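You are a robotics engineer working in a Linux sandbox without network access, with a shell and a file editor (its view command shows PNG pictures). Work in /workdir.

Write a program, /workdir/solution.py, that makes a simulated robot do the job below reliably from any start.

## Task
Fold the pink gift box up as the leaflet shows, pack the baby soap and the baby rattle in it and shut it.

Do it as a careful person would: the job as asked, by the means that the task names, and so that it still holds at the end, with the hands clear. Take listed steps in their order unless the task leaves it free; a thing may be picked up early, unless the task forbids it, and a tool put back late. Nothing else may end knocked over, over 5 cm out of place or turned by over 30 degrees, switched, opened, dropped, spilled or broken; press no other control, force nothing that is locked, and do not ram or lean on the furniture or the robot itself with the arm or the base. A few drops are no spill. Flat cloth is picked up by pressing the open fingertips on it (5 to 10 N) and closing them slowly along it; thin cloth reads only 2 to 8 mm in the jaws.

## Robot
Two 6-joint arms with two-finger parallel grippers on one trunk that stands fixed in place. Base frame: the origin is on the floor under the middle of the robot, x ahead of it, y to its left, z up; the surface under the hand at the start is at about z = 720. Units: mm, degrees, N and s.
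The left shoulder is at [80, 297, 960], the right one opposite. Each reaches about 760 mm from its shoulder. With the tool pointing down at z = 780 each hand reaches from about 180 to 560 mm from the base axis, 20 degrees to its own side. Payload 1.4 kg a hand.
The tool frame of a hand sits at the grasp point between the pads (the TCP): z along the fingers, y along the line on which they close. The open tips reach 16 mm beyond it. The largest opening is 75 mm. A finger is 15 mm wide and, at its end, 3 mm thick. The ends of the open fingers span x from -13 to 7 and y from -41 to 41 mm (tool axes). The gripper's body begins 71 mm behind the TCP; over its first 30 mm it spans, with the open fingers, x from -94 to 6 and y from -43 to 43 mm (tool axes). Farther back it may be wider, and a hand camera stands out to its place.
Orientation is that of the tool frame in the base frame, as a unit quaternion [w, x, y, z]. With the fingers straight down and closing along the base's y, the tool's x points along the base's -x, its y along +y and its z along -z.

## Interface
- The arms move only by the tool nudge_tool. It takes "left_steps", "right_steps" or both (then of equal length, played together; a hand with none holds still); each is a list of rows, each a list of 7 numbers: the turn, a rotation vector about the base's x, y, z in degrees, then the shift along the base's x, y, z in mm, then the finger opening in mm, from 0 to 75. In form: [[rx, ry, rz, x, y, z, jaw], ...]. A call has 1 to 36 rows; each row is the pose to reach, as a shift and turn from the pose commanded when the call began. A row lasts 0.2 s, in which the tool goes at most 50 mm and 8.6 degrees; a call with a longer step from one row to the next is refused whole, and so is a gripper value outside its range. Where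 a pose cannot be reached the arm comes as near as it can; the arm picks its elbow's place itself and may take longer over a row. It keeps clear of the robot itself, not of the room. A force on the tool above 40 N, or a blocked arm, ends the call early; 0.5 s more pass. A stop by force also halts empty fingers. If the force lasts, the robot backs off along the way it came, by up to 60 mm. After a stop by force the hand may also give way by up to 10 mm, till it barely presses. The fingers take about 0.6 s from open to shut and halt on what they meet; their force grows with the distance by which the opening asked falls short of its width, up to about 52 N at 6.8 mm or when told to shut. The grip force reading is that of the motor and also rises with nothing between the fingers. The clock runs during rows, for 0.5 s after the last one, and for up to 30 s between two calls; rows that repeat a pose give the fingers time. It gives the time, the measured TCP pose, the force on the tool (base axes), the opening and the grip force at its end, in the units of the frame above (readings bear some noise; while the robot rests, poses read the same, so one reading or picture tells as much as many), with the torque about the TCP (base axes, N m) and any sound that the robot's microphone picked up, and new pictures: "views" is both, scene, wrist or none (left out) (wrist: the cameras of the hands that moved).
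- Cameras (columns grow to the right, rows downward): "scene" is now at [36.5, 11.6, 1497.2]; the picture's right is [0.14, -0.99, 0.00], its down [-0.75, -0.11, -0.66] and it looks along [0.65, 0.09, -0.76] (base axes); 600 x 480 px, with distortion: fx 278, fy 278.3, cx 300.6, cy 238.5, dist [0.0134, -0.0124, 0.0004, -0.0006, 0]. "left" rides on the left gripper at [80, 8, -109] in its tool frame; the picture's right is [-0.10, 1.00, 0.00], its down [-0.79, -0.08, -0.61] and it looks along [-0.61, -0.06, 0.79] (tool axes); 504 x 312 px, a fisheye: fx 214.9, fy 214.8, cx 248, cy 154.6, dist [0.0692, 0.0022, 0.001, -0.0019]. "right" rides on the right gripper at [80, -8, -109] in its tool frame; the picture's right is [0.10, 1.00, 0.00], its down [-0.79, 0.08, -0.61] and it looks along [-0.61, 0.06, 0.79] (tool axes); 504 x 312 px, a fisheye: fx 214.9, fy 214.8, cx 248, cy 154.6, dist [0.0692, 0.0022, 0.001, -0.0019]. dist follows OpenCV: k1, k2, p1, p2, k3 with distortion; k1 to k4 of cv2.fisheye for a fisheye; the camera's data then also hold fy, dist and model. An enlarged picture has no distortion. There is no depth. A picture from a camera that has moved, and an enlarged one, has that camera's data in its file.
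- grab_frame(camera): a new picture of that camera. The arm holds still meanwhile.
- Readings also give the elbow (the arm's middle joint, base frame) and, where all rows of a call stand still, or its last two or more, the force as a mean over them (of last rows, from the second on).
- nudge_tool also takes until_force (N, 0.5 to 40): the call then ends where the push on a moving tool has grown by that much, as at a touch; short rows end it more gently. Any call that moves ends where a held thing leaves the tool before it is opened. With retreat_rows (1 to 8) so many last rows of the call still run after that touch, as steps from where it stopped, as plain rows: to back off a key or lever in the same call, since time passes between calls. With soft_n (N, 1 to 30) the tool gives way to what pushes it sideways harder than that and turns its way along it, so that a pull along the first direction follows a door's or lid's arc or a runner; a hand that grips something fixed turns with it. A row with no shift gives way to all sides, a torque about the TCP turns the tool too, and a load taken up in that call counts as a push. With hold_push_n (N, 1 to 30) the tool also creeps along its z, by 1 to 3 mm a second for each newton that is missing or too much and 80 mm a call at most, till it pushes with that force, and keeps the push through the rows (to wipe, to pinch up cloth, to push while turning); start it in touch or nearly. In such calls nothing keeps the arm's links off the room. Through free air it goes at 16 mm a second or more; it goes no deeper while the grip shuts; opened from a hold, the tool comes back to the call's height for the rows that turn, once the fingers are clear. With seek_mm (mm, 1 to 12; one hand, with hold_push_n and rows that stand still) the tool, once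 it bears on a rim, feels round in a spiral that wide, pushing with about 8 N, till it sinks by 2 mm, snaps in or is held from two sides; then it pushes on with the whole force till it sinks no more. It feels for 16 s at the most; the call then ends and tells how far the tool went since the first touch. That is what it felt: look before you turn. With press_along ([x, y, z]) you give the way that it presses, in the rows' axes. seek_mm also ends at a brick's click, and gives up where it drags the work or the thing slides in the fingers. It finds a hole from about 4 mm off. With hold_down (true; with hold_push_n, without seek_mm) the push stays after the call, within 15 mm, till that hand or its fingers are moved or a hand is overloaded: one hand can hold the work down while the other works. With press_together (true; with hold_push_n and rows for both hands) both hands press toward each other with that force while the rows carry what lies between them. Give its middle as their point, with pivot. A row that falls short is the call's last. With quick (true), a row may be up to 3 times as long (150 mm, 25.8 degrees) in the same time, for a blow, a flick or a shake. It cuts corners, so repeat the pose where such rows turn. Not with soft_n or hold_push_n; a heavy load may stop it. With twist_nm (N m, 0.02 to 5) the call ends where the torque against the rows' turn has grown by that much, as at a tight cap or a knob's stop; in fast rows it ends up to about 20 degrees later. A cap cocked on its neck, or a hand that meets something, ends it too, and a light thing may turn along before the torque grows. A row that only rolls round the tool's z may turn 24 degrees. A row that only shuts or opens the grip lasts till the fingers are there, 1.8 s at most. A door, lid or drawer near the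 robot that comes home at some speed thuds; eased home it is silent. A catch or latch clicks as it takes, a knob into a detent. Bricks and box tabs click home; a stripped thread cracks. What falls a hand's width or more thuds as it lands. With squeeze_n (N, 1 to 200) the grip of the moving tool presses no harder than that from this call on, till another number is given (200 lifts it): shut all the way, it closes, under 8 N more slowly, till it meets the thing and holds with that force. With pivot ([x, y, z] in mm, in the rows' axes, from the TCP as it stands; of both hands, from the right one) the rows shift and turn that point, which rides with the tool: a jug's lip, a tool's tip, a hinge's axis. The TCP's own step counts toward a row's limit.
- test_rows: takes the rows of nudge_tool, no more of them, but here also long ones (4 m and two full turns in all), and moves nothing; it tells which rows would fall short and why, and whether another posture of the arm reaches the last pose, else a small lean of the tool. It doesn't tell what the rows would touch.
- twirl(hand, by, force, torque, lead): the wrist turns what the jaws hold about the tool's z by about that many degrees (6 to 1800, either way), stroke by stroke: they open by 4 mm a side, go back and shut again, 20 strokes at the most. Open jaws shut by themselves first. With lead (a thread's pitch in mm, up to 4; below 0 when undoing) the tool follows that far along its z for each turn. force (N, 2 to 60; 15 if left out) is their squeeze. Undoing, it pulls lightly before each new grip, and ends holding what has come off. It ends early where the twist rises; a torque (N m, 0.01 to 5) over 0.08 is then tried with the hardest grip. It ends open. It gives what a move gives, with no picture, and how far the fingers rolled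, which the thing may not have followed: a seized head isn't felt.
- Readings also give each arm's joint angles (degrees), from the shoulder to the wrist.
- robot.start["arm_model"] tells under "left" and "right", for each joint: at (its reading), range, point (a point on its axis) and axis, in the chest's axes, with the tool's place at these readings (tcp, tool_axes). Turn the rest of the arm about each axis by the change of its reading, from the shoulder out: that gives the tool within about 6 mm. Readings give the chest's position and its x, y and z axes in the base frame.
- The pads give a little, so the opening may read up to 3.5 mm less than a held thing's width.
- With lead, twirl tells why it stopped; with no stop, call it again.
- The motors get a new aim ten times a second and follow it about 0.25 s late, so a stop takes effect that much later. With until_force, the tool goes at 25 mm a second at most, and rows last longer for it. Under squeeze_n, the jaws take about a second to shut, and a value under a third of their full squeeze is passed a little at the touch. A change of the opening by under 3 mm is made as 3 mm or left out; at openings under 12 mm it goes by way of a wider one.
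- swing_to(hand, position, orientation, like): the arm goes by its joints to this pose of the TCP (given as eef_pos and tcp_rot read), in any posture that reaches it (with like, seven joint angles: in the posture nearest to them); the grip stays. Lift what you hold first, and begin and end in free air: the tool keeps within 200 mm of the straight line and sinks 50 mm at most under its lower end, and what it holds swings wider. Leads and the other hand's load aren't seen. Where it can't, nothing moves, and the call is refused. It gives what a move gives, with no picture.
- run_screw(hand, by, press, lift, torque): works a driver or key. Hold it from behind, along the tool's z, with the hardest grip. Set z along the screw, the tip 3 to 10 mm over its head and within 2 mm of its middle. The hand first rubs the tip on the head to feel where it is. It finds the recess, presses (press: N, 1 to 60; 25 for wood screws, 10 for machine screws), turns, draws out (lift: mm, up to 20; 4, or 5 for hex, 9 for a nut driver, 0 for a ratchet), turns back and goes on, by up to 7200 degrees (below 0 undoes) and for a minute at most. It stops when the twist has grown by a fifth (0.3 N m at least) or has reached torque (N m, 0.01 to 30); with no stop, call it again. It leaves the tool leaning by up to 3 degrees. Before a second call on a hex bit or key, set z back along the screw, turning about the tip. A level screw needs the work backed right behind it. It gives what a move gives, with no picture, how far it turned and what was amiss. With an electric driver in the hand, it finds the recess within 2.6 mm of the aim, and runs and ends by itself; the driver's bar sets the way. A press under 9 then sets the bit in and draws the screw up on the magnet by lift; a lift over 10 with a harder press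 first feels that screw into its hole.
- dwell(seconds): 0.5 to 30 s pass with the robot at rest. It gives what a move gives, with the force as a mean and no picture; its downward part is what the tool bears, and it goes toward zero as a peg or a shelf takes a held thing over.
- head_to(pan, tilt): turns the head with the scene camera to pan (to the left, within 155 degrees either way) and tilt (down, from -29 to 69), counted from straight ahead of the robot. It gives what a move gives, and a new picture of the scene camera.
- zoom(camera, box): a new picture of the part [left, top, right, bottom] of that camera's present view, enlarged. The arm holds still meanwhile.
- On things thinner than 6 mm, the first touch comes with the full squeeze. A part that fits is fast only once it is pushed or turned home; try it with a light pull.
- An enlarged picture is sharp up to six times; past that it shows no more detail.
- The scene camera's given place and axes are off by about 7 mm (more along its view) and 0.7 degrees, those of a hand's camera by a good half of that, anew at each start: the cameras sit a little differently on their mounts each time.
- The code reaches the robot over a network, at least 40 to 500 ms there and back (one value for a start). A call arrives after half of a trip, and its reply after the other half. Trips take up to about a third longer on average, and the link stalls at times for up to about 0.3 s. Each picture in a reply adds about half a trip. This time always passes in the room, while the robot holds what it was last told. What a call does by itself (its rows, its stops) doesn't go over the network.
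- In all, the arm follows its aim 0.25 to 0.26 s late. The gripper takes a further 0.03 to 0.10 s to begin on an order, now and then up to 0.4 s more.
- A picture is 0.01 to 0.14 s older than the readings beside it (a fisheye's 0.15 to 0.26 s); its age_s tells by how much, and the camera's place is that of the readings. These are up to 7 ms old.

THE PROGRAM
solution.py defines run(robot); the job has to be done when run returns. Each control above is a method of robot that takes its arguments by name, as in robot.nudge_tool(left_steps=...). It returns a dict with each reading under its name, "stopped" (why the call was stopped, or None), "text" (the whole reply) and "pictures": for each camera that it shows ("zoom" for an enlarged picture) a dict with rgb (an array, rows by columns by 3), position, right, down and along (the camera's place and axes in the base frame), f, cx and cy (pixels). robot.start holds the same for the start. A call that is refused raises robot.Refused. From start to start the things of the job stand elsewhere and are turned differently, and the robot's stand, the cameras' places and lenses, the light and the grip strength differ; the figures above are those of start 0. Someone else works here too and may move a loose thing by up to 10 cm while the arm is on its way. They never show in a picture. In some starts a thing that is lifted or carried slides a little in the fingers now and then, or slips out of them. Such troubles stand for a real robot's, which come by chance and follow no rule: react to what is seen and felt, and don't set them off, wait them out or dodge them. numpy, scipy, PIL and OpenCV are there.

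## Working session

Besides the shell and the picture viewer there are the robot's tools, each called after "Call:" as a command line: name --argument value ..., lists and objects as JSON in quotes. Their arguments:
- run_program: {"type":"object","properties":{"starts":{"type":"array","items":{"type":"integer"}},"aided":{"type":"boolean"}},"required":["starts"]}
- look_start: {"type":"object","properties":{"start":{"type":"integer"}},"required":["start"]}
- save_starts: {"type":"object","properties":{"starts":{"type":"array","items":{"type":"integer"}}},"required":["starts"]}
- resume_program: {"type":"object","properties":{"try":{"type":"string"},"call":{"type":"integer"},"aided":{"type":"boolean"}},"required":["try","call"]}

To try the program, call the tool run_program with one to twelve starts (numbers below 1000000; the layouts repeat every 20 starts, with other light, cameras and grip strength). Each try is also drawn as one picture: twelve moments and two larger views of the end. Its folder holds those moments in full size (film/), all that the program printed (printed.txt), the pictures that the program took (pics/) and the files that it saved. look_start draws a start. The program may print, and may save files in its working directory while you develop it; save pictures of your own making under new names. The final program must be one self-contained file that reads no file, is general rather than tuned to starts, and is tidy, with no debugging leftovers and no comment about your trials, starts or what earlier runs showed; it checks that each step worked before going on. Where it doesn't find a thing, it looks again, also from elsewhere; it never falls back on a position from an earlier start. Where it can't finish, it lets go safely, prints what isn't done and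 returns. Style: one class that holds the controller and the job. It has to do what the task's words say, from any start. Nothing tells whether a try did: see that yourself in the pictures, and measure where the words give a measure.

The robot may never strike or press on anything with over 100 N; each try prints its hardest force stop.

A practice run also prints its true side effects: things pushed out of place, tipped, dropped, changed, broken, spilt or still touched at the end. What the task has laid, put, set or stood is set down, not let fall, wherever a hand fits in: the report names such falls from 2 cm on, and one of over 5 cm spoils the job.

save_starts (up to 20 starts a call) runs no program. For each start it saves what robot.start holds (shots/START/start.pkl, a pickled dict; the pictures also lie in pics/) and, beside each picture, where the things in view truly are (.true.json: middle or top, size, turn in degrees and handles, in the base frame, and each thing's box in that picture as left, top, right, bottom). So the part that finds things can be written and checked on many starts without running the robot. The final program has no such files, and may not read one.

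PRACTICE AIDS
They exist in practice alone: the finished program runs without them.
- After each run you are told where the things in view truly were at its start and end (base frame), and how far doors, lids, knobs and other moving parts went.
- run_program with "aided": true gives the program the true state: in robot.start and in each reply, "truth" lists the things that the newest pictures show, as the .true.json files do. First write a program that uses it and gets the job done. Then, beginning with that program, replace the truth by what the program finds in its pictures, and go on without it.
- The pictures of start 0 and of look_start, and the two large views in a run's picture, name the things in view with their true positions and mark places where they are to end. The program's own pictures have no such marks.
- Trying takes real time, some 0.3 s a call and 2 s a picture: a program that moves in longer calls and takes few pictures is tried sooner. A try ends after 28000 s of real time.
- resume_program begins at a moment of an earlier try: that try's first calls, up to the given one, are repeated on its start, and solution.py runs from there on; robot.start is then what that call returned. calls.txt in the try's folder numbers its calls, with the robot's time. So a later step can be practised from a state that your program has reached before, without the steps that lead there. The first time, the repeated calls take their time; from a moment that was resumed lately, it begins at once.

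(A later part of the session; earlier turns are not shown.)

```bash
cd /workdir && cat src/30_fold.py
```

```text
    # Holding and moving the box

    def hover(self, hand, pose):
        """Swing to a pose of the box frame, and make sure from there that the box still lies as it did."""
        self.swing(hand, self.placed(pose))
        place = self.place
        self.look(hand)
        if abs(self.place - place).max() > 15:
            raise RuntimeError('the box has been moved')

    def rise(self, hand, height=100):
        """Take the load off the hand and lift it to at least this height."""
        unloaded = vary(hand.way, force=ZERO)
        self.go(hand, [unloaded, vary(unloaded, UP * max(0, TABLE + height - unloaded.p[2]))], speed=15)

    def hold(self, hand, pose):
        """Press the card to the table."""
        unloaded = vary(pose, force=ZERO)
        self.hover(hand, vary(unloaded, UP * 80))
        self.work(hand, [vary(unloaded, UP * 10)], speed=15)
        self.work(hand, [unloaded, pose], speed=3)

    def drag_blank(self, goal):
        """Press on the flat box and slide it toward the goal. To turn it takes both hands, far apart."""
        change = wrap(goal - self.place)
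        if norm(change[:2]) > 30:
            change = np.r_[capped(change[:2], 110), 0]
            choices = [[(hand, pressing((x, y), 19))] for x in (0, -35, 35) for y in (40, 0, 90, -50, 150)
                       for hand in self.hands]
        else:
            change[2] = np.clip(change[2], -20, 20)
            choices = [[(self.left, pressing(front, 17)), (self.right, pressing(back, 17))]
                       for back in ((0, 230), (-55, 195), (55, 195), (-55, 150), (0, 135))
                       for front in ((0, -150), (0, -95))]
        ends = [(place, raised_card(panel_frames(place, self.angles))) for place in (self.place, self.place + change)]
        grips = next((grips for grips in choices if all(
            self.can_reach(hand, [self.placed(vary(pose, UP * lift), place) for lift in (0, 80)], card)
            for hand, pose in grips for place, card in ends)), None)
        if grips is None:
            raise RuntimeError('no hand can reach the box')
        for hand, pose in grips:
            self.hold(hand, pose)
        pulls = {hand.name: capped(self.placed(pose, self.place + change).p - hand.way.p, 10) / 2
                 for hand, pose in grips}
        for share in (0.25, 0.5, 0.75, 1, 1, 1, 1):
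            poses = [(hand, self.placed(pose, self.place + share * change)) for hand, pose in grips]
            self.play(*[(hand, self.line(hand, [vary(pose, force=pose.force + pulls[hand.name])] * 2))
                        for hand, pose in poses])
            pulls = {hand.name: capped(pulls[hand.name] + self.shortfall(hand) * [1, 1, 0] / 7, 13)
                     for hand, _ in grips}
        self.play(*[(hand, self.line(hand, [vary(pose, force=ZERO)])) for hand, pose in poses])
        self.place = self.place + change
        for hand, _ in grips:
            self.rise(hand)
            self.park(hand)
        self.look(slack=8)

    def carry_tray(self, goal):
        """Take the box by its finished front wall and slide it to the goal."""
        self.clamp_front(0)
        self.place = goal
        self.work(self.left, [astride_front(23, 10, squeeze=9)] * 2, speed=4, turning=2)
        self.unclamp()
        self.park(self.left)
        self.look(slack=8)

    # Folding a panel with one hand

    def land(self, hand, name):
        """Set the open fingers down astride the crease and the panel; gives the inner one's inset."""
        inset = min(64, SPAN - 4 - width_to_edge(name, 0, 0, self.angles[name]))
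        self.work(hand, [straddle(name, inset, -2.2, SPAN, lift=10)], speed=20)
        self.work(hand, [straddle(name, inset, -2.2, SPAN), straddle(name, inset, -2.2, SPAN, pin=21, press=6)], 3.4)
        return inset

    def pinch_up(self, hand, name):
        """Pinch a nearly flat panel's edge and roll the hand to lift it."""
        start, length, top = self.angles[name], FOLDS[name][2], 36
        edge = width_to_edge(name, 0, 0, start)
        inset = self.land(hand, name)
        self.work(hand, [straddle(name, inset, -2.2, inset + edge, squeeze=squeeze, pin=21, press=6)
                         for squeeze in (4, 9, 9)], squeeze_n=13 if start < 6 else 10)
        inset, poses = self.opening(hand) + TIP_GAP - edge, []
        for roll in np.linspace(-2.2, top, 11)[1:]:
            slope = np.degrees(np.arcsin(min(0.707, sind(start + 2) + inset * sind(roll) / length)))
            poses.append(straddle(name, inset, roll, width_to_edge(name, inset, roll, roll + slope),
                                  squeeze=8, pin=27 - 4 * roll / top))
        self.work(hand, poses)
        self.work(hand, [straddle(name, inset, top, self.opening(hand) + TIP_GAP, pin=22),
                         straddle(name, inset, top - 8, SPAN, pin=19), straddle(name, inset, 8, SPAN, pin=17),
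                         straddle(name, inset, 8, SPAN), straddle(name, inset, 8, SPAN, lift=8)], 8, 6)

    def sweep_over(self, hand, name, bend, seconds, most_press):
        """Push a raised panel over to `bend` and hold it; tells whether the fingers' span allowed that."""
        start, top = self.angles[name], 38
        inset = self.land(hand, name)
        in_full = inset > FOLDS[name][2] + 2 or bend < 127
        if not in_full:
            bend, seconds = min(bend, 145 if inset > 44 else 126), 0
        poses = []
        for k in np.linspace(0, 1, 9):
            roll = top * max(0, (k - 0.25) / 0.75)
            angle = start + (min(bend, 90 + top) - start) * k
            poses.append(straddle(name, inset, roll, width_to_edge(name, inset, roll, angle), pin=22, press=4 * k))
        lever, over = inset * sind(top) + 1, []
        for angle in np.linspace(134, bend, 2 + int((bend - 136) / 6)) if bend > 134 else []:
            press = min(most_press, 8 + (angle - 134) * 0.67)
            x, z = lever * heading(angle) + CARD / 2 * heading(angle - 90) + [inset, -2.5]
            pose = straddle(name, inset, np.degrees(np.arctan2(z, x)), np.hypot(x, z), pin=27 - press, press=press)
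            over.append(vary(pose, force=pose.force - 0.1 * press * np.r_[FOLDS[name][1], 0]))
        self.work(hand, poses + over + (poses + over)[-1:], squeeze_n=25)
        if seconds:
            self.wait(seconds)
        self.work(hand, over[-2::-1][::2] + poses[:1:-2] + [straddle(name, inset, 0, SPAN, pin=19),
                  straddle(name, inset, 0, SPAN), straddle(name, inset, 0, SPAN, lift=8)], 10, 6)
        return in_full

    def fold_up(self, hand, name, goal, bend, seconds=0, most_press=0):
        """Fold a panel, stage by stage, till it stays at the goal's angle or more."""
        ears = [other for other, panel in PANELS.items() if panel.parent == name]
        for stage in range(11):
            if stage == 0 or hand.adrift:
                self.rise(hand)
                self.hover(hand, straddle(name, 20, -2.2, SPAN, lift=80))
            start = self.angles[name]
            if start >= goal:
                self.rise(hand)
                return
            self.unsure = {name: (start - 14, min(start + 70, 110)), **{ear: (-50, 5) for ear in ears if start > 55}}
            if start < 32:
                self.pinch_up(hand, name)
            elif self.sweep_over(hand, name, bend, seconds, most_press):
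                bend, most_press = bend + 3, most_press + 2
            self.look(hand)
        raise RuntimeError(f'the {name} does not stay up')

    # Folding the ears

    def fork_ear(self, hand, side, end):
        """Take an ear loosely between the fingers and swing it far past square.

        The wrist cannot turn that far with a near ear that leans outward, which takes two goes.
        """
        name = f'{side} {end} ear'
        sx, sy = (1 if side == 'right' else -1), (1 if end == 'back' else -1)
        if sx < 0:
            facing, lever, skew, bend, back = 1, 45, 0, 163, 96
        elif self.angles[name] < -8:
            facing, lever, skew, bend, back = 1, 45, 0, 58, 30
        else:
            facing, lever, skew, bend, back = -1, 36, 32, 163, 96

        def fork(angle, jaw, lift=0):
            lean = cosd(self.angles[f'{side} side'])
            along = np.array([-sx * sind(max(angle, skew)), sy * cosd(max(angle, skew)), 0])
            R = tool_axes(np.cross(-UP, facing * along))
            tips = [sx * (86.5 + 42 * lean - lever * sind(angle)), sy * (63.4 + lever * cosd(angle)),
                    34 + lift + lever * sind(angle) * lean]
            return way(tips - R @ TIP, R, jaw)

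        self.hover(hand, fork(self.angles[name], 44, 55))
        start = self.angles[name]
        self.unsure = {f'{side} side': (78, 98), name: (-50, 115)}
        self.work(hand, [fork(start, 44, 55), fork(start, 44)], speed=12)
        if self.shortfall(hand)[2] > -8:
            start = max(start, skew)
            self.work(hand, [fork(start, 6)] * 2)
            self.work(hand, [fork(angle, 6) for angle in np.r_[np.linspace(start, bend, 10), bend, bend,
                                                               np.linspace(bend, back, 6)]], 12, 7.5)
            self.wait(4)
            self.work(hand, [fork(back - 8, 26)], turning=7.5)
        self.rise(hand, 105)
        self.look(hand)

    def square_side(self, name):
        """Hold a side upright for a while; its crease creeps to where it is held."""
        hand = self.left
        for push in (1, 2.5, 4):
            if self.angles[name] < 89:
                poses = [vary(straddle(name, inset, 0, 30, lift=lift), [0, 35, 0])
                         for inset, lift in ((15, 85), (15, 35), (28.5 + push, 35))]
                self.hover(hand, poses[0])
                self.unsure = {name: (78, 98)}
                self.work(hand, poses[1:2], speed=15)
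                self.work(hand, poses[2:], speed=3)
                self.wait(8)
                self.work(hand, poses[1::-1], speed=12)
                self.look(hand)

    # Folding the front wall

    def push_over(self):
        """Wedge a finger under the inner wall, stand it up with the front wall and tip it over the ears."""
        hand, top, inner = self.left, self.angles['top'], self.angles['inner']

        def push(front, top, inner, overlap, force):
            edge, along, normal = along_panels((front, 53.2), (top, 6.7), (inner, 51.1))
            if front + top + inner < 45:
                along, normal = heading(135), heading(45)
            return profile(np.maximum(edge - overlap * along - 2 * normal, [-np.inf, 5]), 45, 46.2, force * normal)

        edge = along_panels((self.angles['front'], 53.2), (top, 6.7), (inner, 51.1))[0][0]
        self.hover(hand, profile((edge - 25, 70), 45, 46.2))
        self.unsure = ROLLED
        self.work(hand, [profile((edge - 15, 7), 45, 46.2)], speed=15)
        self.work(hand, [profile((edge - 5, 5), 45, 46.2), push(0, top, inner, 12, 0.5)], speed=4)
        self.work(hand, [push(front, top, inner, overlap, force)
                         for front, overlap, force in ((8, 14, 2), (16, 17, 2.5), (30, 22, 3))])
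        self.work(hand, [push(front, top, inner, 26, 3.3) for front in (45, 60, 75, 90)])
        self.work(hand, [push(90, angle, inner, 26, 9) for angle in np.linspace(top, 90, 7)])
        self.work(hand, [push(90, 90, inner + 15, 26, 9)] * 6)
        self.work(hand, [push(front, angle, inner, 26, force) for front, angle, force
                         in ((90, 70, 5), (90, 45, 2), (70, 45, 1), (45, 45, 0), (30, 45, 0))], speed=10)

    def roll_over(self):
        """Stand the front wall up, draw the inner wall down against it and push its tabs home."""
        hand = self.left

        def astride(inner_tip, height, force, squeeze=0):
            y, z = np.subtract(inner_tip, (-68.2, height))
            return profile((-68.2, height), np.degrees(np.arctan2(z, y)), np.hypot(y, z), force, squeeze,
                           at=int(height > 35))

        self.swing(hand, self.placed(profile((-140, 60), 45, SPAN)))
        self.angles.update(front=90, top=82, inner=98)
        self.unsure = ROLLED
        self.work(hand, [profile(tip, 45, SPAN, force) for tip, force in (
            ((-118, 22), (0, 0)), ((-100, 24), (2, 1)), ((-92, 29), (3, 2)), ((-80, 36), (5, 2)), ((-69, 40), (7, 0)))])
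        self.work(hand, [astride((-26, 72), 36, (6.5, 0)), astride((-27, 57), 36, (4, -3))], squeeze_n=45)
        self.work(hand, [astride((-27, 43), 34, (3, -5)), astride((-30, 26), 26, (3, -6))])
        self.work(hand, [astride((-34, 20), 20, (3, -3))] * 2)
        self.set_jaw(hand, 22)
        self.work(hand, [astride((-45, 20), 20, (2, 0))])
        for squeeze in (24, 30):
            self.set_jaw(hand, 0, 5, squeeze_n=squeeze)
            for height, push in ((22, 0), (18, 18), (14, 30), (12, 0)):
                self.work(hand, [astride((-58, height), height, (1, -push), 9)] * 2, squeeze_n=squeeze)
            self.work(hand, [astride((-53, 10), 10, (0, 0), -4)] * 2 + [astride((-53, 22), 22, (0, 0), -4)] * 2)
            if 'click' in self.heard:
                break
        self.rise(hand, 110)

    def press_tabs(self):
        """Bear down on the front wall's top, right over its tabs."""
        hand, pose = self.left, vary(pressing((0, -62), 30, tool_axes([-1, 0, 0]), OPEN), UP * 54)
        self.hover(hand, vary(pose, UP * 30, force=ZERO))
        self.work(hand, [vary(pose, force=ZERO)] + [pose] * 5, speed=4)
        self.rise(hand, 110)

    # Raising the back wall and the lid

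    def lift_lid(self):
        """Take the lid by its flap and lift it, so that a finger fits under it afterwards."""
        hand, flap = self.right, self.angles['flap']

        def grip(back, width, lift=0, force=0):
            lean = max(-18, 90 - back - flap)
            point, _, normal = along_panels((back, 175.9), (90 - back - lean, 22 + lift))
            return profile(point - normal * width / 2, lean, width, force * heading(90 - back), at=0, end=-1)

        start = self.angles['back']
        self.hover(hand, grip(start, 35, 45))
        self.unsure = {'back': (0, 45), 'lid': (0, 20)}
        self.work(hand, [grip(start, 35), grip(start, 2.4), grip(start, 2.4)], speed=12, squeeze_n=25)
        self.work(hand, [grip(back, 2.4, force=0.7 + back / 90) for back in np.r_[np.linspace(start, 50, 6), [50] * 3]],
                  16, 6)
        self.work(hand, [grip(35, 2.4), grip(20, 2.4), grip(20, 35), grip(20, 35, 45)], 16, 6)
        self.work(hand, [profile((-290, 140), 20, 5.2, end=-1)], speed=20)
        self.look(hand)

    def raise_back(self):
        """Wedge the fingers under the lid and push it up till the back wall meets the ears."""
        hand, start, lid = self.right, self.angles['back'], self.angles['lid']

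        def fingers(upper_tip, force):
            return profile(upper_tip - 5.2 * heading(55), 55, 5.2, force, at=0, end=-1)

        def wedge(back, overlap, force, gap=0):
            tip = along_panels((back, 53.1), (lid, 122.8))[0] - overlap * heading(126) - 3 * heading(36) - [gap, 0]
            return fingers(np.maximum(tip, [-np.inf, 8.5]), force * heading(36))

        def push(back, force, bent=0, gap=0):
            point, _, normal = along_panels((back, 53.1), (lid + bent, 85))
            return fingers(point - normal * (3 + gap), force * normal)

        self.swing(hand, self.placed(vary(wedge(start, 16, 0, 45), UP * 50)))
        self.unsure = {'back': (0, 65), 'lid': (0, 24)}
        self.work(hand, [wedge(start, 16, 0, 25), wedge(start, 16, 0)], speed=8)
        self.work(hand, [wedge(start + 6, 20, 1), wedge(start + 14, 26, 1.4), wedge(max(40, start + 20), 33, 1.6),
                         wedge(max(54, start + 25), 33, 1.8)], speed=8)
        self.work(hand, [push(back, 2.2) for back in (65, 75, 85, 90)] + [push(90, 2.6, bent=8)], speed=10)
        self.wait(5)
        self.work(hand, [push(80, 1.5), push(65, 0.5), push(54, 0), push(44, 0, gap=50)], speed=12)

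    def clamp_front(self, force):
        """Grip the front wall and bear down, against the tipping that raising the lid brings."""
        self.hover(self.left, astride_front(85, 36))
        self.work(self.left, [astride_front(22, 36)], speed=15)
        self.work(self.left, [astride_front(22, 10, squeeze=9)] * 2, squeeze_n=40)
        self.work(self.left, [vary(astride_front(22, 10, squeeze=9), force=-UP * force, at=TIP - [0, 45, 0])])

    def unclamp(self):
        unloaded = vary(self.left.way, force=ZERO)
        self.go(self.left, [unloaded, unloaded, vary(unloaded, jaw=36)])
        self.rise(self.left, 110)
```

```bash
cd /workdir && cat src/40_pack.py src/45_shut.py src/50_job.py
```

```text
    # Finding and carrying the things

    @staticmethod
    def find_thing(camera, thing, middle, reach):
        """Search a square of the table for the round mark on a thing, then for its outline round the mark."""
        grid = table_grid(*np.add.outer(middle, [-reach, reach]), 1, THINGS_TOP)
        pixels = project(camera, grid)
        rgb = sample(camera.rgb, pixels)
        tint = thing.tint(*np.moveaxis(rgb, 2, 0)) / (rgb.max(2) + 1)
        tint[sample(camera.clear, pixels) < 0.99] = np.nan
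        inner, outer = (np.array([np.roll(tint, np.round(radius * heading(angle)).astype(int), (0, 1))
                                  for angle in range(0, 360, 20)]) for radius in thing.mark + np.array([-2.5, 2.5]))
        contrast = np.sort(np.nan_to_num(inner - outer), 0)[2:9].mean(0)
        x, y, _ = grid[np.unravel_index(contrast.argmax(), contrast.shape)]
        if contrast.max() < 0.1:
            return False
        probes = thing.outline[:, 1:3] + np.array([-2, 2])[:, None, None] * thing.outline[:, 5:]

        def support(yaw):
            pixels = project(camera, laid_at(probes, (x, y, yaw), THINGS_TOP))
            inside, outside = sample(camera.rgb, pixels)
            step = np.linalg.norm(inside - outside, axis=1) / (np.linalg.norm(inside, axis=1) + 1)
            return np.mean(np.tanh(step / 0.15) * sample(camera.clear, pixels).min(0))

        thing.place = np.array([x, y, max(range(-180, 180), key=support)])
        return True

    def locate(self, thing):
        """Find a thing with the scene camera; failing that, with the hands' cameras from above."""
        side = thing.hand.side
        squares = [] if thing.place is None else [(thing.place[:2], 120)]
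        for middle, reach in squares + [((490, y * side), 270) for y in (300, 0, -300)]:
            camera = self.close_up(laid_at(reach * np.array(list(product((-1, 1), repeat=2))), (*middle, 0), 0))
            if self.find_thing(camera, thing, middle, reach):
                return
        for hand, y in product(self.hands[::side], (400, 160)):
            self.swing(hand, way([370, y * hand.side, TABLE + 240], DOWN, OPEN))
            self.wait(0.5)
            found = self.find_thing(self.camera(hand), thing, (470, y * hand.side), 270)
            self.park(hand)
            if found:
                return
        raise RuntimeError(f'the {thing.name} is not to be seen')

    def is_packed(self, thing):
        outline = laid_at(thing.outline[:, 1:3], thing.place, 0) - [*self.place[:2], TABLE]
        x, y, _ = (outline @ turn(z=self.place[2])).T
        return abs(x).max() < 76 and y.min() > -55 and y.max() < 63

    def seats(self, thing):
        return [(*laid_at(np.array(seat[:2]), self.place, 0)[:2], self.place[2] + seat[2]) for seat in thing.seats]

    def stands(self, thing):
        """Ways to lay a thing down on the barest spot of table beside the workplace."""
        side, step = thing.hand.side, 3
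        grid = table_grid((260, 540), (310, 490), step) * [1, side, 1]
        camera = self.close_up(grid)
        pixels = project(camera, grid)
        rgb = sample(camera.rgb, pixels)
        hue = rgb / (rgb.sum(2, keepdims=True) + 1)
        odd = (abs(hue - np.median(hue, (0, 1))).sum(2) > 0.07) | (sample(camera.clear, pixels) < 0.5)
        cost = cv2.blur(odd.astype(np.float32), (35, 45))
        cost += np.hypot(grid[..., 0] - 400, grid[..., 1] - 390 * side) / 2000
        inner = np.s_[22:-22, 22:-22]
        x, y, _ = grid[inner].reshape(-1, 3)[cost[inner].argmin()]
        offset = (thing.outline[:, 2].min() + thing.outline[:, 2].max()) / 2
        return [(*laid_at(np.array([0, -offset]), (x, y, yaw), 0)[:2], yaw)
                for yaw in (90, -90, 60, 120, -60, -120, 30, 150, -30, -150, 0, 180)]

    def plan_carry(self, thing, goals):
        """A grip, a goal and a height to carry at with which the hand stays in reach and clear of all else.

        Tall things may stand behind this one, so the hand does not reach much beyond it.
        """
        hand, start = thing.hand, thing.place
        obstacles = np.vstack([raised_card(panel_frames(self.place, self.angles))] + [
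            laid_at(other.outline[:, 1:3], other.place, THINGS_TOP + CARD)
            for other in self.things if other is not thing and other.place is not None])
        farthest = max(540, laid_at(thing.outline[:, 1:3], start, 0)[:, 0].max() + 30)
        for roll, pitch, (y, yaw, width) in product((0, 9, -9), (10, 0, 22, 34, 45, -15), thing.grips):
            R = turn(z=yaw) @ tool_axes([1, 0, 0]) @ turn(y=-pitch) @ turn(x=roll)
            height = 2.5 + 6 * abs(sind(pitch)) + (width + 12) / 2 * abs(sind(roll))
            grip = way([0, y, height] - R @ TIP, R, width + 12)
            pick = self.placed(vary(grip, jaw=min(OPEN, width + 26)), start)
            if (hull(pick) @ [1, 0, -0.3]).max() + 0.3 * TABLE > farthest or not self.can_reach(hand, [pick], obstacles):
                continue
            for goal in goals:
                put = self.placed(grip, goal)
                under = np.linspace(pick.p[:2], put.p[:2], 12)
                near = np.linalg.norm(obstacles[:, None, :2] - under, axis=2).min(1) < 100
                lift = UP * (obstacles[near, 2].max(initial=TABLE + 10) + 22 - TABLE)
                if self.can_reach(hand, [put, vary(put, lift), vary(pick, lift)], obstacles):
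                    return SimpleNamespace(grip=grip, width=width, goal=goal, lift=lift)
        return None

    def touch_down(self, hand, pose, force):
        """Lower the hand till it bears on something; gives how far above the pose that is."""
        self.go(hand, [vary(pose, UP * 8)], speed=10)
        self.go(hand, [vary(pose, force=-UP * force)] * 2, speed=3)
        return -self.shortfall(hand)[2]

    def pick_up(self, thing, plan):
        """Look at the thing once more from close by, grip it and lift it; tells whether it was still there."""
        hand, seen = thing.hand, thing.place
        pick = self.placed(vary(plan.grip, jaw=OPEN), seen)
        above = vary(pick, plan.lift if plan.lift[2] > 70 else -70 * pick.R[:, 2])
        self.swing(hand, vary(above, [min(0, 400 - above.p[0]), 0, max(0, TABLE + 150 - above.p[2])]))
        self.go(hand, [above], speed=15)
        self.wait(0.5)
        if not self.find_thing(self.camera(hand), thing, seen[:2], 70) or abs(wrap(thing.place - seen)).max() > 20:
            return False
        pick = self.placed(vary(plan.grip, jaw=min(OPEN, plan.width + 26)), thing.place)
        self.go(hand, [vary(pick, UP * min(60, above.p[2] - pick.p[2]))], speed=15)
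        floor = self.touch_down(hand, vary(pick, -UP * 2.5), 8)
        if floor > 10:
            raise RuntimeError(f'the fingers have not got down beside the {thing.name}')
        self.go(hand, [vary(pick, UP * floor)] * 2)
        self.set_jaw(hand, 0, squeeze_n=thing.squeeze)
        self.set_jaw(hand, 0, 4)
        self.check_grip(thing, plan)
        hand.loaded = True
        self.go(hand, [vary(hand.way, UP * 15)], speed=4)
        self.go(hand, [vary(pick, plan.lift, jaw=0)], speed=12)
        self.check_grip(thing, plan)
        return True

    def check_grip(self, thing, plan):
        if abs(self.opening(thing.hand) - plan.width) > 6:
            raise RuntimeError(f'the {thing.name} is not between the fingers')

    def put_down(self, thing, plan):
        hand, put = thing.hand, self.placed(vary(plan.grip, jaw=0), plan.goal)
        self.swing(hand, vary(put, plan.lift))
        self.check_grip(thing, plan)
        floor = self.touch_down(hand, put, 4)
        self.go(hand, [vary(put, UP * (floor - 1))] * 2)
        hand.loaded, thing.place = False, np.array(plan.goal)
        self.set_jaw(hand, plan.grip.jaw, 4)
        self.go(hand, [vary(hand.way, UP * 25)], speed=5)
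        self.go(hand, [vary(put, UP * max(70, plan.lift[2]), jaw=plan.grip.jaw)], speed=15)

    def carry(self, thing, into_box):
        """Move a thing into the box if that is asked and one grip will do, or else to a stand."""
        plan = into_box and self.plan_carry(thing, self.seats(thing)) or self.plan_carry(thing, self.stands(thing))
        if not plan:
            raise RuntimeError(f'the {thing.name} is out of reach')
        if self.pick_up(thing, plan):
            self.put_down(thing, plan)
        self.park(thing.hand)

    # Shutting the lid

    @staticmethod
    def on_lid(back, lid, along, press=0.0, drag=0.0, at=-1.0, gap=0.0, heel=0.0):
        """The open right hand with its front fingertip `along` the lid and the other raised by `heel`."""
        point, outward, normal = along_panels((back, 53.1), (lid, along))
        lean = min(55, 180 - back - lid - heel)
        return profile(point - normal * (2 + gap) - SPAN * heading(lean), lean, SPAN,
                       press * normal + drag * outward, at=at, end=-1)

    def lower_lid(self):
        """With the left hand as a stop at the front wall, push the lid over till its wings are in."""
        left, right, lid = self.left, self.right, self.angles['lid']
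        stop = profile((-71, 45.5), 62, 14, at=-1)
        self.hover(left, vary(stop, [0, -35, 45]))
        self.work(left, [vary(stop, [0, -20, 6])], speed=15)
        self.work(left, [vary(stop, UP * 6)] * 2 + [stop, vary(stop, force=[0, 4, -22])], speed=3)
        self.unsure = {'back': (30, 92), 'lid': (0, 96), 'flap': (40, 110)}
        self.swing(right, self.placed(self.on_lid(54, lid, 72, gap=45)))
        self.work(right, [self.on_lid(54, lid, 72)], speed=12)
        self.work(left, [vary(stop, force=[0, 7, -22])])
        self.work(right, [self.on_lid(back, max(lid, bent), 72, press, heel=4)
                          for back, bent, press in ((65, 5, 1), (75, 10, 1.5), (85, 16, 2), (90, 22, 2.4))])
        self.work(right, [self.on_lid(90, angle, 66.5 + angle / 4, 3, 1, heel=4) for angle in (30, 40, 50, 58)])
        _, y, z = self.fingertip(right, -1)
        along = 81 + np.clip(8 - (66.7 - y) * sind(58) - (z - 54.7) * cosd(58), -5, 15)
        self.work(right, [self.on_lid(90, 60, along, 3, 1, heel=heel) for heel in (4, 0)])
        self.work(right, [self.on_lid(90, 60, along, 6, at=0), self.pin_lid(60, 0)])
        self.angles.update(back=90, lid=60)
        self.work(left, [vary(stop, force=[0, 4, -12]), stop, vary(stop, [0, -45, 12]), vary(stop, [0, -50, 55])], 12)

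    def pin_lid(self, lid, flap):
        """The right hand pins the box at the lid's hinge, the harder the farther the flap is bent."""
        press = np.interp(flap, [80, 104], [9, 19])
        return self.on_lid(90, lid, 84, press, np.interp(flap, [80, 104], [-2, -1]), 1 - 4.4 / press)

    def tuck_flap(self):
        """Bend the flap under with the left hand while the right lowers it past the front wall."""
        left, right, rest, lean = self.left, self.right, self.angles['flap'], 62

        def tuck(lid, flap, gap=0, share=1.0):
            point, _, normal = (v * [-1, 1] for v in along_panels((90, 53.1), (lid, 122.8), (flap, 36)))
            slope, ahead = lid + flap - 90, np.interp(flap, [rest, 80, 95, 104], [5, 14, 10, 0])
            force = share * 0.17 * np.clip(flap - rest, 0, 0.4 * flap + 9) / cosd(ahead) * heading(slope + ahead - 90)
            tip = point - 3 * normal - np.interp(slope - lean, [-8, 8], [0, 5.2]) * heading(lean)
            return profile(tip - gap * heading(lean - 90), lean, 5.2, force, at=0)

        def together(tucks, pins):
            self.play((left, self.line(left, map(self.placed, tucks), 99, 99)),
                      (right, self.line(right, map(self.placed, pins), 99, 99)))

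        self.unsure = {'back': (30, 92), 'lid': (0, 96), 'flap': (40, 110)}
        self.work(left, [vary(tuck(60, rest, 20), UP * 10), vary(tuck(60, rest), UP * 4)], speed=12)
        for low, high in ((rest, 75), (75, 90), (90, 104)):
            flaps = np.linspace(low, high, 6)[1:]
            together([tuck(60, flap) for flap in flaps], [self.pin_lid(60, flap) for flap in flaps])
        for lids in np.split(np.linspace(61.5, 72, 8), 2):
            together([tuck(lid, 104.5) for lid in lids], [self.pin_lid(lid, 104) for lid in lids])
        together([tuck(72, 100, 3, share) for share in (0.7, 0.4, 0.1)]
                 + [vary(tuck(72, 100, gap, 0), UP * gap * 0.4) for gap in (12, 25, 45)],
                 [self.pin_lid(74, flap) for flap in (98, 90, 80, 80, 80, 80)])
        self.angles.update(lid=74, flap=98)

    def press_lid(self):
        self.unsure = {'back': (30, 92), 'lid': (0, 96)}
        self.work(self.right, [self.on_lid(90, lid, 84, 11, at=0) for lid in (78, 84, 90, 90)])
        self.work(self.right, [self.on_lid(90, 90, 84), self.on_lid(90, 90, 84, gap=70)], speed=10)
        self.angles.update(back=88, lid=93, flap=87)

    # The job

    def centre_box(self, slack=(16, 25, 4)):
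        """Slide the box to the workplace unless it lies near enough."""
        for _ in range(7):
            if (abs(wrap(self.place - WORKPLACE)) < slack).all():
                return
            (self.carry_tray if self.angles['front'] > 84 else self.drag_blank)(WORKPLACE)
        raise RuntimeError('the box does not follow the hands')

    def get_bearings(self):
        self.calibrate_scene()
        self.calibrate(4)

    def make_room(self):
        """Lay the things aside, out of the way of the blank and of the hands that fold it."""
        for thing in self.things:
            for _ in range(5):
                self.locate(thing)
                if abs(thing.place[1]) > 345:
                    break
                self.carry(thing, into_box=False)
            else:
                raise RuntimeError(f'the {thing.name} is still in the way')

    def lay_out_blank(self):
        self.look(slack=8)
        self.centre_box((10, 12, 3))
        self.calibrate(len(SURVEY))

    def fold_sides(self):
        """Fold up both sides. The inner wall is lifted a little first, so that a finger fits under it later."""
        for name, *how in (('inner', 7, 124), ('right side', 88, 158, 6, 17), ('left side', 88, 158, 6, 17)):
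            self.look()
            if self.angles[name] < how[0]:
                self.centre_box()
                self.fold_up(self.left, name, *how)
        self.park(self.left)

    def fold_ears(self):
        """Fold in the ears at each end with one hand, while the other holds the box."""
        for end, hand, holder, spot in (
                ('back', self.right, self.left, pressing((0, -95), 17, turn(x=28) @ tool_axes([0, -1, 0]))),
                ('front', self.left, self.right, pressing((0, 200), 16, jaw=OPEN))):
            self.look()
            self.centre_box()
            self.hold(holder, spot)
            for side, _ in product(('right', 'left'), range(4)):
                if self.angles[f'{side} {end} ear'] < 82:
                    self.fork_ear(hand, side, end)
            self.park(hand)
            self.rise(holder)
            self.park(holder)
        if min(angle for name, angle in self.angles.items() if 'ear' in name) < 78:
            raise RuntimeError('an ear does not stay in')

    def fold_front(self):
        """Raise the front wall, roll it over the ears and make sure that its tabs have clicked home."""
        self.look()
        if self.angles['front'] < 84:
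            for name in ('right side', 'left side'):
                self.square_side(name)
            self.park(self.left)
            self.hold(self.right, pressing((11, 22), 20, turn(z=14) @ tool_axes([-1, 0, 0]) @ turn(y=28)))
            self.heard = ''
            if self.angles['front'] < 20:
                self.push_over()
            self.roll_over()
            self.rise(self.right)
            self.park(self.right)
            self.park(self.left)
            self.look()
        if 'click' not in self.heard and self.angles['front'] > 84:
            self.press_tabs()
            self.park(self.left)
        if 'click' not in self.heard or self.angles['front'] < 84:
            raise RuntimeError('the tabs have not clicked home')
        self.angles.update(dict.fromkeys(('front', 'right side', 'left side', 'right front ear', 'left front ear'), 90),
                           top=82, inner=98)

    def fold_wings_and_flap(self):
        for name, *how in (('right wing', 86, 158, 5, 10), ('left wing', 86, 158, 5, 10), ('flap', 55, 107, 7)):
            self.look()
            if self.angles[name] < how[0]:
                self.centre_box((14, 20, 3))
                self.fold_up(self.right, name, *how)
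                self.park(self.right)

    def fold_back(self):
        """Raise the back wall. It springs back half way till the shut lid holds it."""
        self.look()
        self.centre_box((10, 12, 3))
        self.clamp_front(10)
        if self.angles['back'] + self.angles['lid'] < 10:
            self.lift_lid()
        self.raise_back()
        self.unclamp()
        self.park(self.left)
        self.park(self.right)
        self.look()
        if self.angles['back'] < 28:
            raise RuntimeError('the back wall has not come up')

    def pack(self):
        for _ in range(8):
            self.look()
            for thing in self.things:
                self.locate(thing)
            outside = [thing for thing in self.things if not self.is_packed(thing)]
            if not outside:
                return
            self.carry(outside[0], into_box=True)
        raise RuntimeError('the things do not lie in the box')

    def shut(self):
        """Lower the lid, tuck its flap in and press it home; then see that it stays so by itself."""
        self.look()
        if self.angles['back'] + self.angles['lid'] < 174:
            self.centre_box()
            self.lower_lid()
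            self.look(self.left)
            self.tuck_flap()
            self.look(self.left)
            if self.angles['flap'] < 78:
                raise RuntimeError('the flap has stayed outside')
            self.press_lid()
            self.park(self.left)
            self.park(self.right)
        self.wait(10)
        self.unsure = {'back': (40, 92), 'lid': (0, 96)}
        self.look()
        if self.angles['back'] + self.angles['lid'] < 174:
            raise RuntimeError('the lid does not stay shut')

    def let_go(self):
        """From wherever the hands are: lower what they still carry, open them a little and draw them back."""
        for hand in self.hands:
            hand.q = self.readings(hand)
            hand.way = way(*true_pose(hand, hand.q), hand.way.jaw)
            hand.aim = hand.q, hand.way.jaw
        for hand in self.hands:
            loaded, hand.loaded = hand.loaded, False
            with suppress(RuntimeError, self.robot.Refused):
                if loaded and self.opening(hand) > 8:
                    self.go(hand, [vary(hand.way, UP * (TABLE + 21 - hand.way.p[2]))], until_force=12)
            with suppress(RuntimeError, self.robot.Refused):
                hand.q = self.readings(hand)
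                hand.way = way(*true_pose(hand, hand.q), min(OPEN, self.opening(hand) + 14))
                self.set_jaw(hand, hand.way.jaw, 4)
                if hand.way.p[2] < TABLE + 170:
                    self.go(hand, [vary(hand.way, -40 * hand.way.R[:, 2])])
                    self.rise(hand, 130)
        for hand in self.hands:
            with suppress(RuntimeError, self.robot.Refused):
                self.park(hand)

    def run(self):
        steps = {'find the box': self.get_bearings, 'make room': self.make_room, 'lay out the blank': self.lay_out_blank,
                 'fold up the sides': self.fold_sides, 'fold in the ears': self.fold_ears,
                 'lock the front wall': self.fold_front, 'fold the wings and the flap': self.fold_wings_and_flap,
                 'raise the back wall': self.fold_back, 'pack the things': self.pack, 'shut the lid': self.shut}
        for number, (name, step) in enumerate(steps.items()):
            for _ in range(5):
                try:
                    step()
                    break
                except (RuntimeError, self.robot.Refused) as trouble:
                    print(f'Trouble in the step "{name}": {trouble}')
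                    self.let_go()
            else:
                print('Not done:', '; '.join(list(steps)[number:]))
                return
        print('The box is folded, packed and shut.')


def run(robot):
    GiftBoxJob(robot).run()
```

```bash
cd /workdir && for f in dev/trace.py dev/rec.py dev/j2.py dev/dry2.py dev/clear.py dev/mkres2.py dev/off.py dev/t35.py dev/sub.py b2.sh; do echo "=== $f"; cat $f; done
```

```text
=== dev/trace.py

SHORT={'right side':'sR','left side':'sL','right front ear':'eFR','left front ear':'eFL','right back ear':'eBR','left back ear':'eBL','right wing':'wR','left wing':'wL'}
def trace(s,r):
    """write a line per move / look to trace.txt"""
    f=open('trace.txt','w'); last={}
    def changes():
        o=[f'{SHORT.get(k,k)}={v:g}' for k,v in r.true.items() if k in PANELS and abs(v-last.get(k,0))>.45]; last.update({k:v for k,v in r.true.items() if k in PANELS and abs(v-last.get(k,0))>.45}); return ' '.join(o)
    def who():
        return [x for x in traceback.extract_stack() if x.filename==__FILE__ and x.name not in('work','go','play','who','swing','look','hover','wait','run','job','wrapped','rise','looked','tag','together')][-1:]
    def tag(): w=who(); return f'{w[0].name}:{w[0].lineno}' if w else ''
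    def wrapf(name):
        old=getattr(s,name)
        def wrapped(*a,**k):
            try: return old(*a,**k)
            finally:
                if s.place is not None and 'calibrate' not in tag() and not(name=='wait' and a[0]<1):
                    hs=[p[0] for p in a] if name=='play' else []
                    print(r.n,int(s.reply['time_s']),tag(),*[f"{h.name[0]} {s.fingertip(h,1).round().astype(int)}{s.fingertip(h,-1).round().astype(int)} j{s.opening(h):.0f} g{s.reply[h.name+'_finger_force']:.0f} F{np.round(np.array(s.reply[h.name+'_ft_force'])@turn(z=s.place[2])).astype(int)}" for h in hs],r.true.get('place'),r.true.get('tilt') or '',changes(),s.reply.get('heard') or '',file=f,flush=True)
        setattr(s,name,wrapped)
    wrapf('play'); wrapf('wait')
    oldl=s.look; oldt=s.track; sh=[]
    def tr(*a): v=oldt(*a); sh.append(round(float(v),2)); return v
    s.track=tr
    def looked(*a,**k):
        sh.clear()
        try: return oldl(*a,**k)
        finally:
            un=dict(a[1]) if len(a)>1 else dict(k.get('unsure',{}))
            print(r.n,'LOOK',tag(),sh,'err',wrap(s.place-r.true['place']) if 'place' in r.true else s.place,' '.join(f'{SHORT.get(n,n)}={s.angles[n]:.0f}({r.true.get(n,np.nan):.0f})' for n in PANELS if n in un or abs(s.angles[n]-r.true.get(n,s.angles[n]))>4),changes(),file=f,flush=True)
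    s.look=looked
    s.__dict__['_f']=lambda:f
=== dev/rec.py


import pickle, copy, traceback
np.set_printoptions(precision=1, suppress=True, linewidth=170)
TN={'inner wall':'inner','wall top':'top','front wall':'front','right front ear':'right front ear','left front ear':'left front ear','right side':'right side','left side':'left side','back wall':'back','right back ear':'right back ear','left back ear':'left back ear','lid':'lid','right lid wing':'right wing','left lid wing':'left wing','lid flap':'flap'}
class Rec:
    def __init__(s,robot): s._r=robot; s.start=robot.start; s.Refused=robot.Refused; s.log=[]; s.true={}; s.job=None; s.note(robot.start); s.n=0
    def note(s,r):
        for t in r.get('truth') or []:
            if t['name']=='pink gift box': s.true['place']=np.array([*t['centre'][:2],t['yaw']]); s.true['tilt']=t['tilt']
            elif t['name'][14:] in TN: s.true[TN[t['name'][14:]]]=t['now']
            elif t['name'].startswith('baby'): s.true[t['name'][5:]]=np.array([*t['centre'],t['yaw'],t['tilt']])
    def __getattr__(s,k):
        def f(**kw):
            before=s.job.state() if s.job else None
            r=getattr(s._r,k)(**kw); s.note(r); s.n+=1
            q={a:b for a,b in r.items() if a not in('pictures','truth')}
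            q['pictures']={a:{x:y for x,y in b.items() if x!='rgb'} for a,b in (r.get('pictures') or {}).items()}
            s.log.append(dict(call=k,kw=kw,reply=q,true=dict(s.true),state=before,where=[x.name for x in traceback.extract_stack()[:-1] if x.filename==__FILE__][2:]))
            odd=[l for l in r['text'].split('\n') if l.startswith(('heard','stopped','Stopped')) or 'out of reach' in l]
            if odd or r.get('stopped'): print('NOTE',s.n,r.get('time_s'),(r.get('stopped') or '')[:90],[o[:150] for o in odd])
            return r
        return f
__FILE__=Rec.note.__code__.co_filename
class Dev(GiftBoxJob):
    def state(s):
        d={k:v for k,v in vars(s).items() if k not in('robot','reply','hands','left','right','overview') and not callable(v)}
        d['hands']=[{k:v for k,v in vars(h).items() if k!='views'} for h in s.hands]
        if hasattr(s,'overview'): d['overview']=dict(p=s.overview.p,R=s.overview.R,lens={k:v for k,v in s.overview.lens.items() if k!='rgb'})
        return copy.deepcopy(d)
def run(robot):
    r=Rec(robot); s=Dev(r); r.job=s
    try: job(s,r)
    except Exception as e: print('FAIL',r.n,repr(e),[f'{x.name}:{x.lineno}' for x in traceback.extract_tb(e.__traceback__)][1:])
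    finally: pickle.dump(dict(log=r.log,start={k:v for k,v in robot.start.items()},end=s.state(),views=[h.views for h in s.hands]),open('rec.pkl','wb'))
=== dev/j2.py
def job(s,r):
    trace(s,r); L,R=s.hands
    def centre():
        for _ in range(6):
            if abs(wrap(s.place-WORKPLACE)/[10,12,3]).max()>1: (s.drag_blank if s.angles['front']<45 else s.carry_tray)(WORKPLACE)
    s.calibrate_scene(); s.calibrate(4); centre()
    s.calibrate(11); s.look()
    s.fold_up(L,'inner',7,124)
    for n in('right side','left side'): s.fold_up(L,n,88,158,6,17)
    s.hold(L,pressing((0,-95),17,turn(x=28)@tool_axes([0,-1,0]))); s.fold_ears(R,'back'); s.rise(L); s.park(L)
    s.hold(R,pressing((0,200),16,jaw=75)); s.fold_ears(L,'front'); s.rise(R); s.park(R); s.look()
    s.square_side('right side'); s.square_side('left side'); s.park(L)
    s.hold(R,pressing((11,22),20,turn(z=14)@tool_axes([-1,0,0])@turn(y=28)))
    s.push_over(); s.roll_over(); s.rise(R); s.park(R); s.park(L)
    if 'click' not in s.heard: raise RuntimeError('no click')
    s.angles.update(front=90,top=82,inner=98); s.angles.update({n:90 for n in PANELS if 'side' in n or 'front ear' in n}); s.look(); centre()
    for n in('right wing','left wing'): s.fold_up(R,n,88,158,5,10)
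    s.fold_up(R,'flap',55,107,7); s.park(R); s.look(); centre()
    s.clamp_front(10); s.lift_lid(); s.raise_back(); s.unclamp(); s.park(L); s.park(R); s.look(None,{'back':(25,65)})
    s.lower_lid(); s.look(L,{'flap':(40,80)}); s.tuck_flap(); s.look(L,{'flap':(50,110)})
    if r.true.get('flap',99)>90: s.press_lid()
    s.park(L); s.park(R); s.look(); s.wait(10); s.look()
=== dev/dry2.py
# kinematic dry run: readings follow commands, looks are scripted
import pickle,sys,numpy as np,os
G={'__name__':'x'}; exec(compile(open('/workdir/solution.py').read(),'solution.py','exec'),G); globals().update(G)
os.chdir('/tmp')
S=pickle.load(open('/workdir/shots/0/start.pkl','rb'))
place=np.array([float(a) for a in sys.argv[1:4]])
class Fake:
    Refused=KeyError
    def __init__(s): s.start=dict(S); s.t=0; s.jaw={'left':75,'right':75}
    def __getattr__(s,k):
        def f(**kw):
            r=dict(S,pictures={},stopped=None,text='')
            s.t+=.5+.2*len(kw.get('left_steps') or kw.get('right_steps') or [])+kw.get('seconds',0); r['time_s']=s.t
            for h in JOB[0].hands:
                r[h.name+'_joint angles']=np.insert(h.q,2,0)
                if h.name+'_steps' in kw: s.jaw[h.name]=kw[h.name+'_steps'][-1][6]
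                r[h.name+'_opening']=s.jaw[h.name]
            if kw.get('squeeze_n')==24: r['heard']='click'
            return r
        return f
JOB=[]
def cs(s): JOB.append(s); s.place=place; s.park(s.left); s.park(s.right); s.robot.true['place']=place
def look(s,hand=None,unsure=(),slack=4):
    for n,(a,b) in dict(unsure).items():
        if 'ear' in n: s.angles[n]=(87 if s.angles[n]>-8 or 'left' in n else 25) if b>50 else -38
        elif a==75: s.angles[n]=90
        else: s.angles[n]=min(b,88.5,s.angles[n]+(12 if n=='inner' else 24))
GiftBoxJob.calibrate_scene=cs; GiftBoxJob.calibrate=lambda s,n:0; GiftBoxJob.look=look
if len(sys.argv)>4: exec(open(sys.argv[4]).read())
r=Fake(); G['run'](r); print('ok',r.t)
=== dev/clear.py
# appended to dry2: clearance between the hands / arms, trunk margin and joint margins per step
import traceback,collections
def balls(h,q,jaw):
    p,R=true_pose(h,q); pts=forward(h,q)[2]; s=jaw/2; B=[]
    for sg in(1,-1): B+=[((0,sg*(s+2),12),5),((-10,sg*(s+4),-10),14),((-20,sg*(s+9),-35),22),((-60,sg*12,-52),22),((-84,sg*10,-60),12)]
    B+=[((x,y,-83),15) for x in(-8,-32,-56,-80) for y in(-31,0,31)]+[((-44,0,z),31) for z in(-110,-135)]+[((x,0,-118),10) for x in(10,30,50)]+[((85,0,-118),22)]
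    out=[np.r_[p+R@np.array(c,float),r] for c,r in B]
    for a,b,r in((pts[2],pts[3],38),(pts[3],pts[4],38),(pts[4],p+R@[-44,0,-150],36)): out+=[np.r_[a+(b-a)*k,r] for k in np.linspace(0,1,7)]
    return np.array(out)
REP=collections.OrderedDict()
oldplay=GiftBoxJob.play
def play(s,*paths,**o):
    w=[x for x in traceback.extract_stack() if x.filename=='solution.py' and x.name not in('work','go','play','swing','hover','run','wrapped','rise','park')][-1]
    if w.name=='job': key='job:%d'%w.lineno
    else: key=w.name+':'+str([x for x in traceback.extract_stack() if x.name=='job'][0].lineno)
    P={h.name:p for h,p in paths}; e=REP.setdefault(key,dict(gap=999,trunk=999,joint=99,pitch=0))
    for k in range(max(map(len,P.values()))):
        B=[]
        for h in s.hands:
            q,pose=P[h.name][min(k,len(P[h.name])-1)] if h.name in P else (h.q,h.way)
            B.append(balls(h,q,pose.jaw))
            if h.name in P:
                low=B[-1][B[-1][:,2]-B[-1][:,3]<920]
                if len(low): e['trunk']=min(e['trunk'],round((low[:,0]-low[:,3]).min()-178))
                m=np.minimum(q-h.limits[0],h.limits[1]-q)
                if m.min()<e['joint']: e['joint']=round(m.min(),1); e['j']=h.name[0]+str(m.argmin())
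        d=np.linalg.norm(B[0][:,None,:3]-B[1][None,:,:3],axis=2)-B[0][:,None,3]-B[1][None,:,3]
        e['gap']=min(e['gap'],round(d.min()))
    return oldplay(s,*paths,**o)
GiftBoxJob.play=play
import atexit
atexit.register(lambda:[print(k,v) for k,v in REP.items()])
=== dev/mkres2.py
"""python3 dev/mkres2.py RUNDIR CALL -> dev/res.py (state after that call)"""
import sys,pickle,base64,zlib
d=pickle.load(open(f'runs/{sys.argv[1]}/rec.pkl','rb')); n=int(sys.argv[2])-d.get('n0',0); log=d['log']
st=dict(log[n]['state'] if n<len(log) else d['end']); st['hands']=log[n-1]['state']['hands']
print(log[n-1]['call'],log[n-1]['where'],log[n-1]['reply'].get('stopped'),log[n-1]['true'])
blob=base64.b64encode(zlib.compress(pickle.dumps(dict(state=st,true=log[n-1]['true'],n=int(sys.argv[2]),reply=[l['reply'] for l in log[:n] if 'left_opening' in l['reply']][-1])))).decode()
open('dev/res.py','w').write(f'''
RES={blob!r}
def run(robot):
    import base64,zlib
    d=pickle.loads(zlib.decompress(base64.b64decode(RES))); st=d['state']
    r=Rec(robot); r.true={{**d['true'],**r.true}}; r.n=d['n']; s=Dev.__new__(Dev); r.job=s
    s.robot=r; s.reply={{**d['reply'],**robot.start}}
    s.left,s.right=s.hands=tuple(SimpleNamespace(**h,views=[]) for h in st.pop('hands'))
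    s.overview=SimpleNamespace(**st.pop('overview'),pink=np.zeros((480,600))); vars(s).update(st)
    try: job(s,r)
    except Exception as e: print('FAIL',r.n,repr(e),[f'{{x.name}}:{{x.lineno}}' for x in traceback.extract_tb(e.__traceback__)][1:])
    finally: pickle.dump(dict(log=r.log,n0=d['n'],end=s.state()),open('rec.pkl','wb'))
''')
=== dev/off.py
# offline helpers: load(run dir) -> rec with rgb attached
import pickle,glob,os,sys,numpy as np,cv2
sys.path.insert(0,'/workdir/dev'); from mont import mont
np.set_printoptions(precision=2,suppress=True,linewidth=190)
def source(*extra):
    return ''.join(open(f).read() for f in sorted(glob.glob('/workdir/src/*.py'))+list(extra))
exec(compile(source(),'src','exec'))
def load(d):
    D=pickle.load(open(d+'/rec.pkl','rb')); F=sorted(glob.glob(d+'/pics/*.png'),key=lambda f:int(os.path.basename(f).split('_')[0]))
    P=[(e,k) for e in D['log'] for k in e['reply']['pictures']]; F=F[len(F)-len(P):]
    for (e,k),f in zip(P,F):
        assert f.endswith(k+'.png'),(f,k); e['reply']['pictures'][k]['file']=f
    return D
def pic(e):
    p=dict(list(e['reply']['pictures'].values())[0]); p['rgb']=cv2.imread(p['file'])[...,::-1].copy(); return p
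class Stub:
    Refused=KeyError
    def __init__(s,start): s.start=start
def restore(s,st):
    import copy; st=copy.deepcopy(st)
    for k,v in st.items():
        if k=='hands':
            for h,d in zip(s.hands,v): vars(h).update(d)
        elif k=='overview': s.overview=SimpleNamespace(**v,pink=np.zeros((480,600)))
        else: setattr(s,k,v)
    return s
def jobof(D,st=None): return restore(GiftBoxJob(Stub(D['start'])),st or D['end'])
def camof(s,D,i):
    e=D['log'][i]; p=pic(e); name=e['kw'].get('camera','scene'); hand={'left':s.left,'right':s.right}.get(name)
    s.reply=[x for x in D['log'][:i+1] if 'left_opening' in x['reply']][-1]['reply']
    if hand:
        hand.sent=e['state']['hands'][hand.side<0]['sent']; P,R=s.felt_pose(hand); P,R=P+R@hand.mount[0],R@hand.mount[1]
    else: P,R=p['position']+s.head_shift,s.head_turn@squared_up([p[k] for k in('right','down','along')])
    return s.developed(p,P,R,hand)
=== dev/t35.py
from off import *
import time
for st in (0,4,8,13,15):
    D=load(f'runs/043_start{st}'); s=jobof(D); I=[i for i,e in enumerate(D['log']) if e['reply']['pictures']][-6:]
    for k in range(6):
        th=s.things[k//3]; cam=camof(s,D,I[k]); t=D['log'][I[k]]['true'][th.name[5:]]; off=(17.5,27)[k//3]
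        m=laid_at(np.array([0,off]),(t[0],t[1],t[3]),0)[:2]; t0=time.time()
        ok=s.find_thing(cam,th,m+10,70); o=s.things[1-k//3]
        print(st,th.name,k%3,ok,wrap(th.place-[*m,t[3]]),'false' if s.find_thing(cam,o,m,200) else '',round(time.time()-t0,2))
=== dev/sub.py
def sub(p,*pairs):
    s=open(p).read()
    for a,b in pairs:
        if isinstance(a,tuple): i=s.index(a[0]); a=s[i:s.index(a[1],i)] if a[1] else s[i:]
        assert a in s,(p,a); s=s.replace(a,b)
    open(p,'w').write(s)
=== b2.sh
#!/bin/bash
cd /workdir; ./b.sh src/*.py dev/rec.py dev/trace.py "$@"
```

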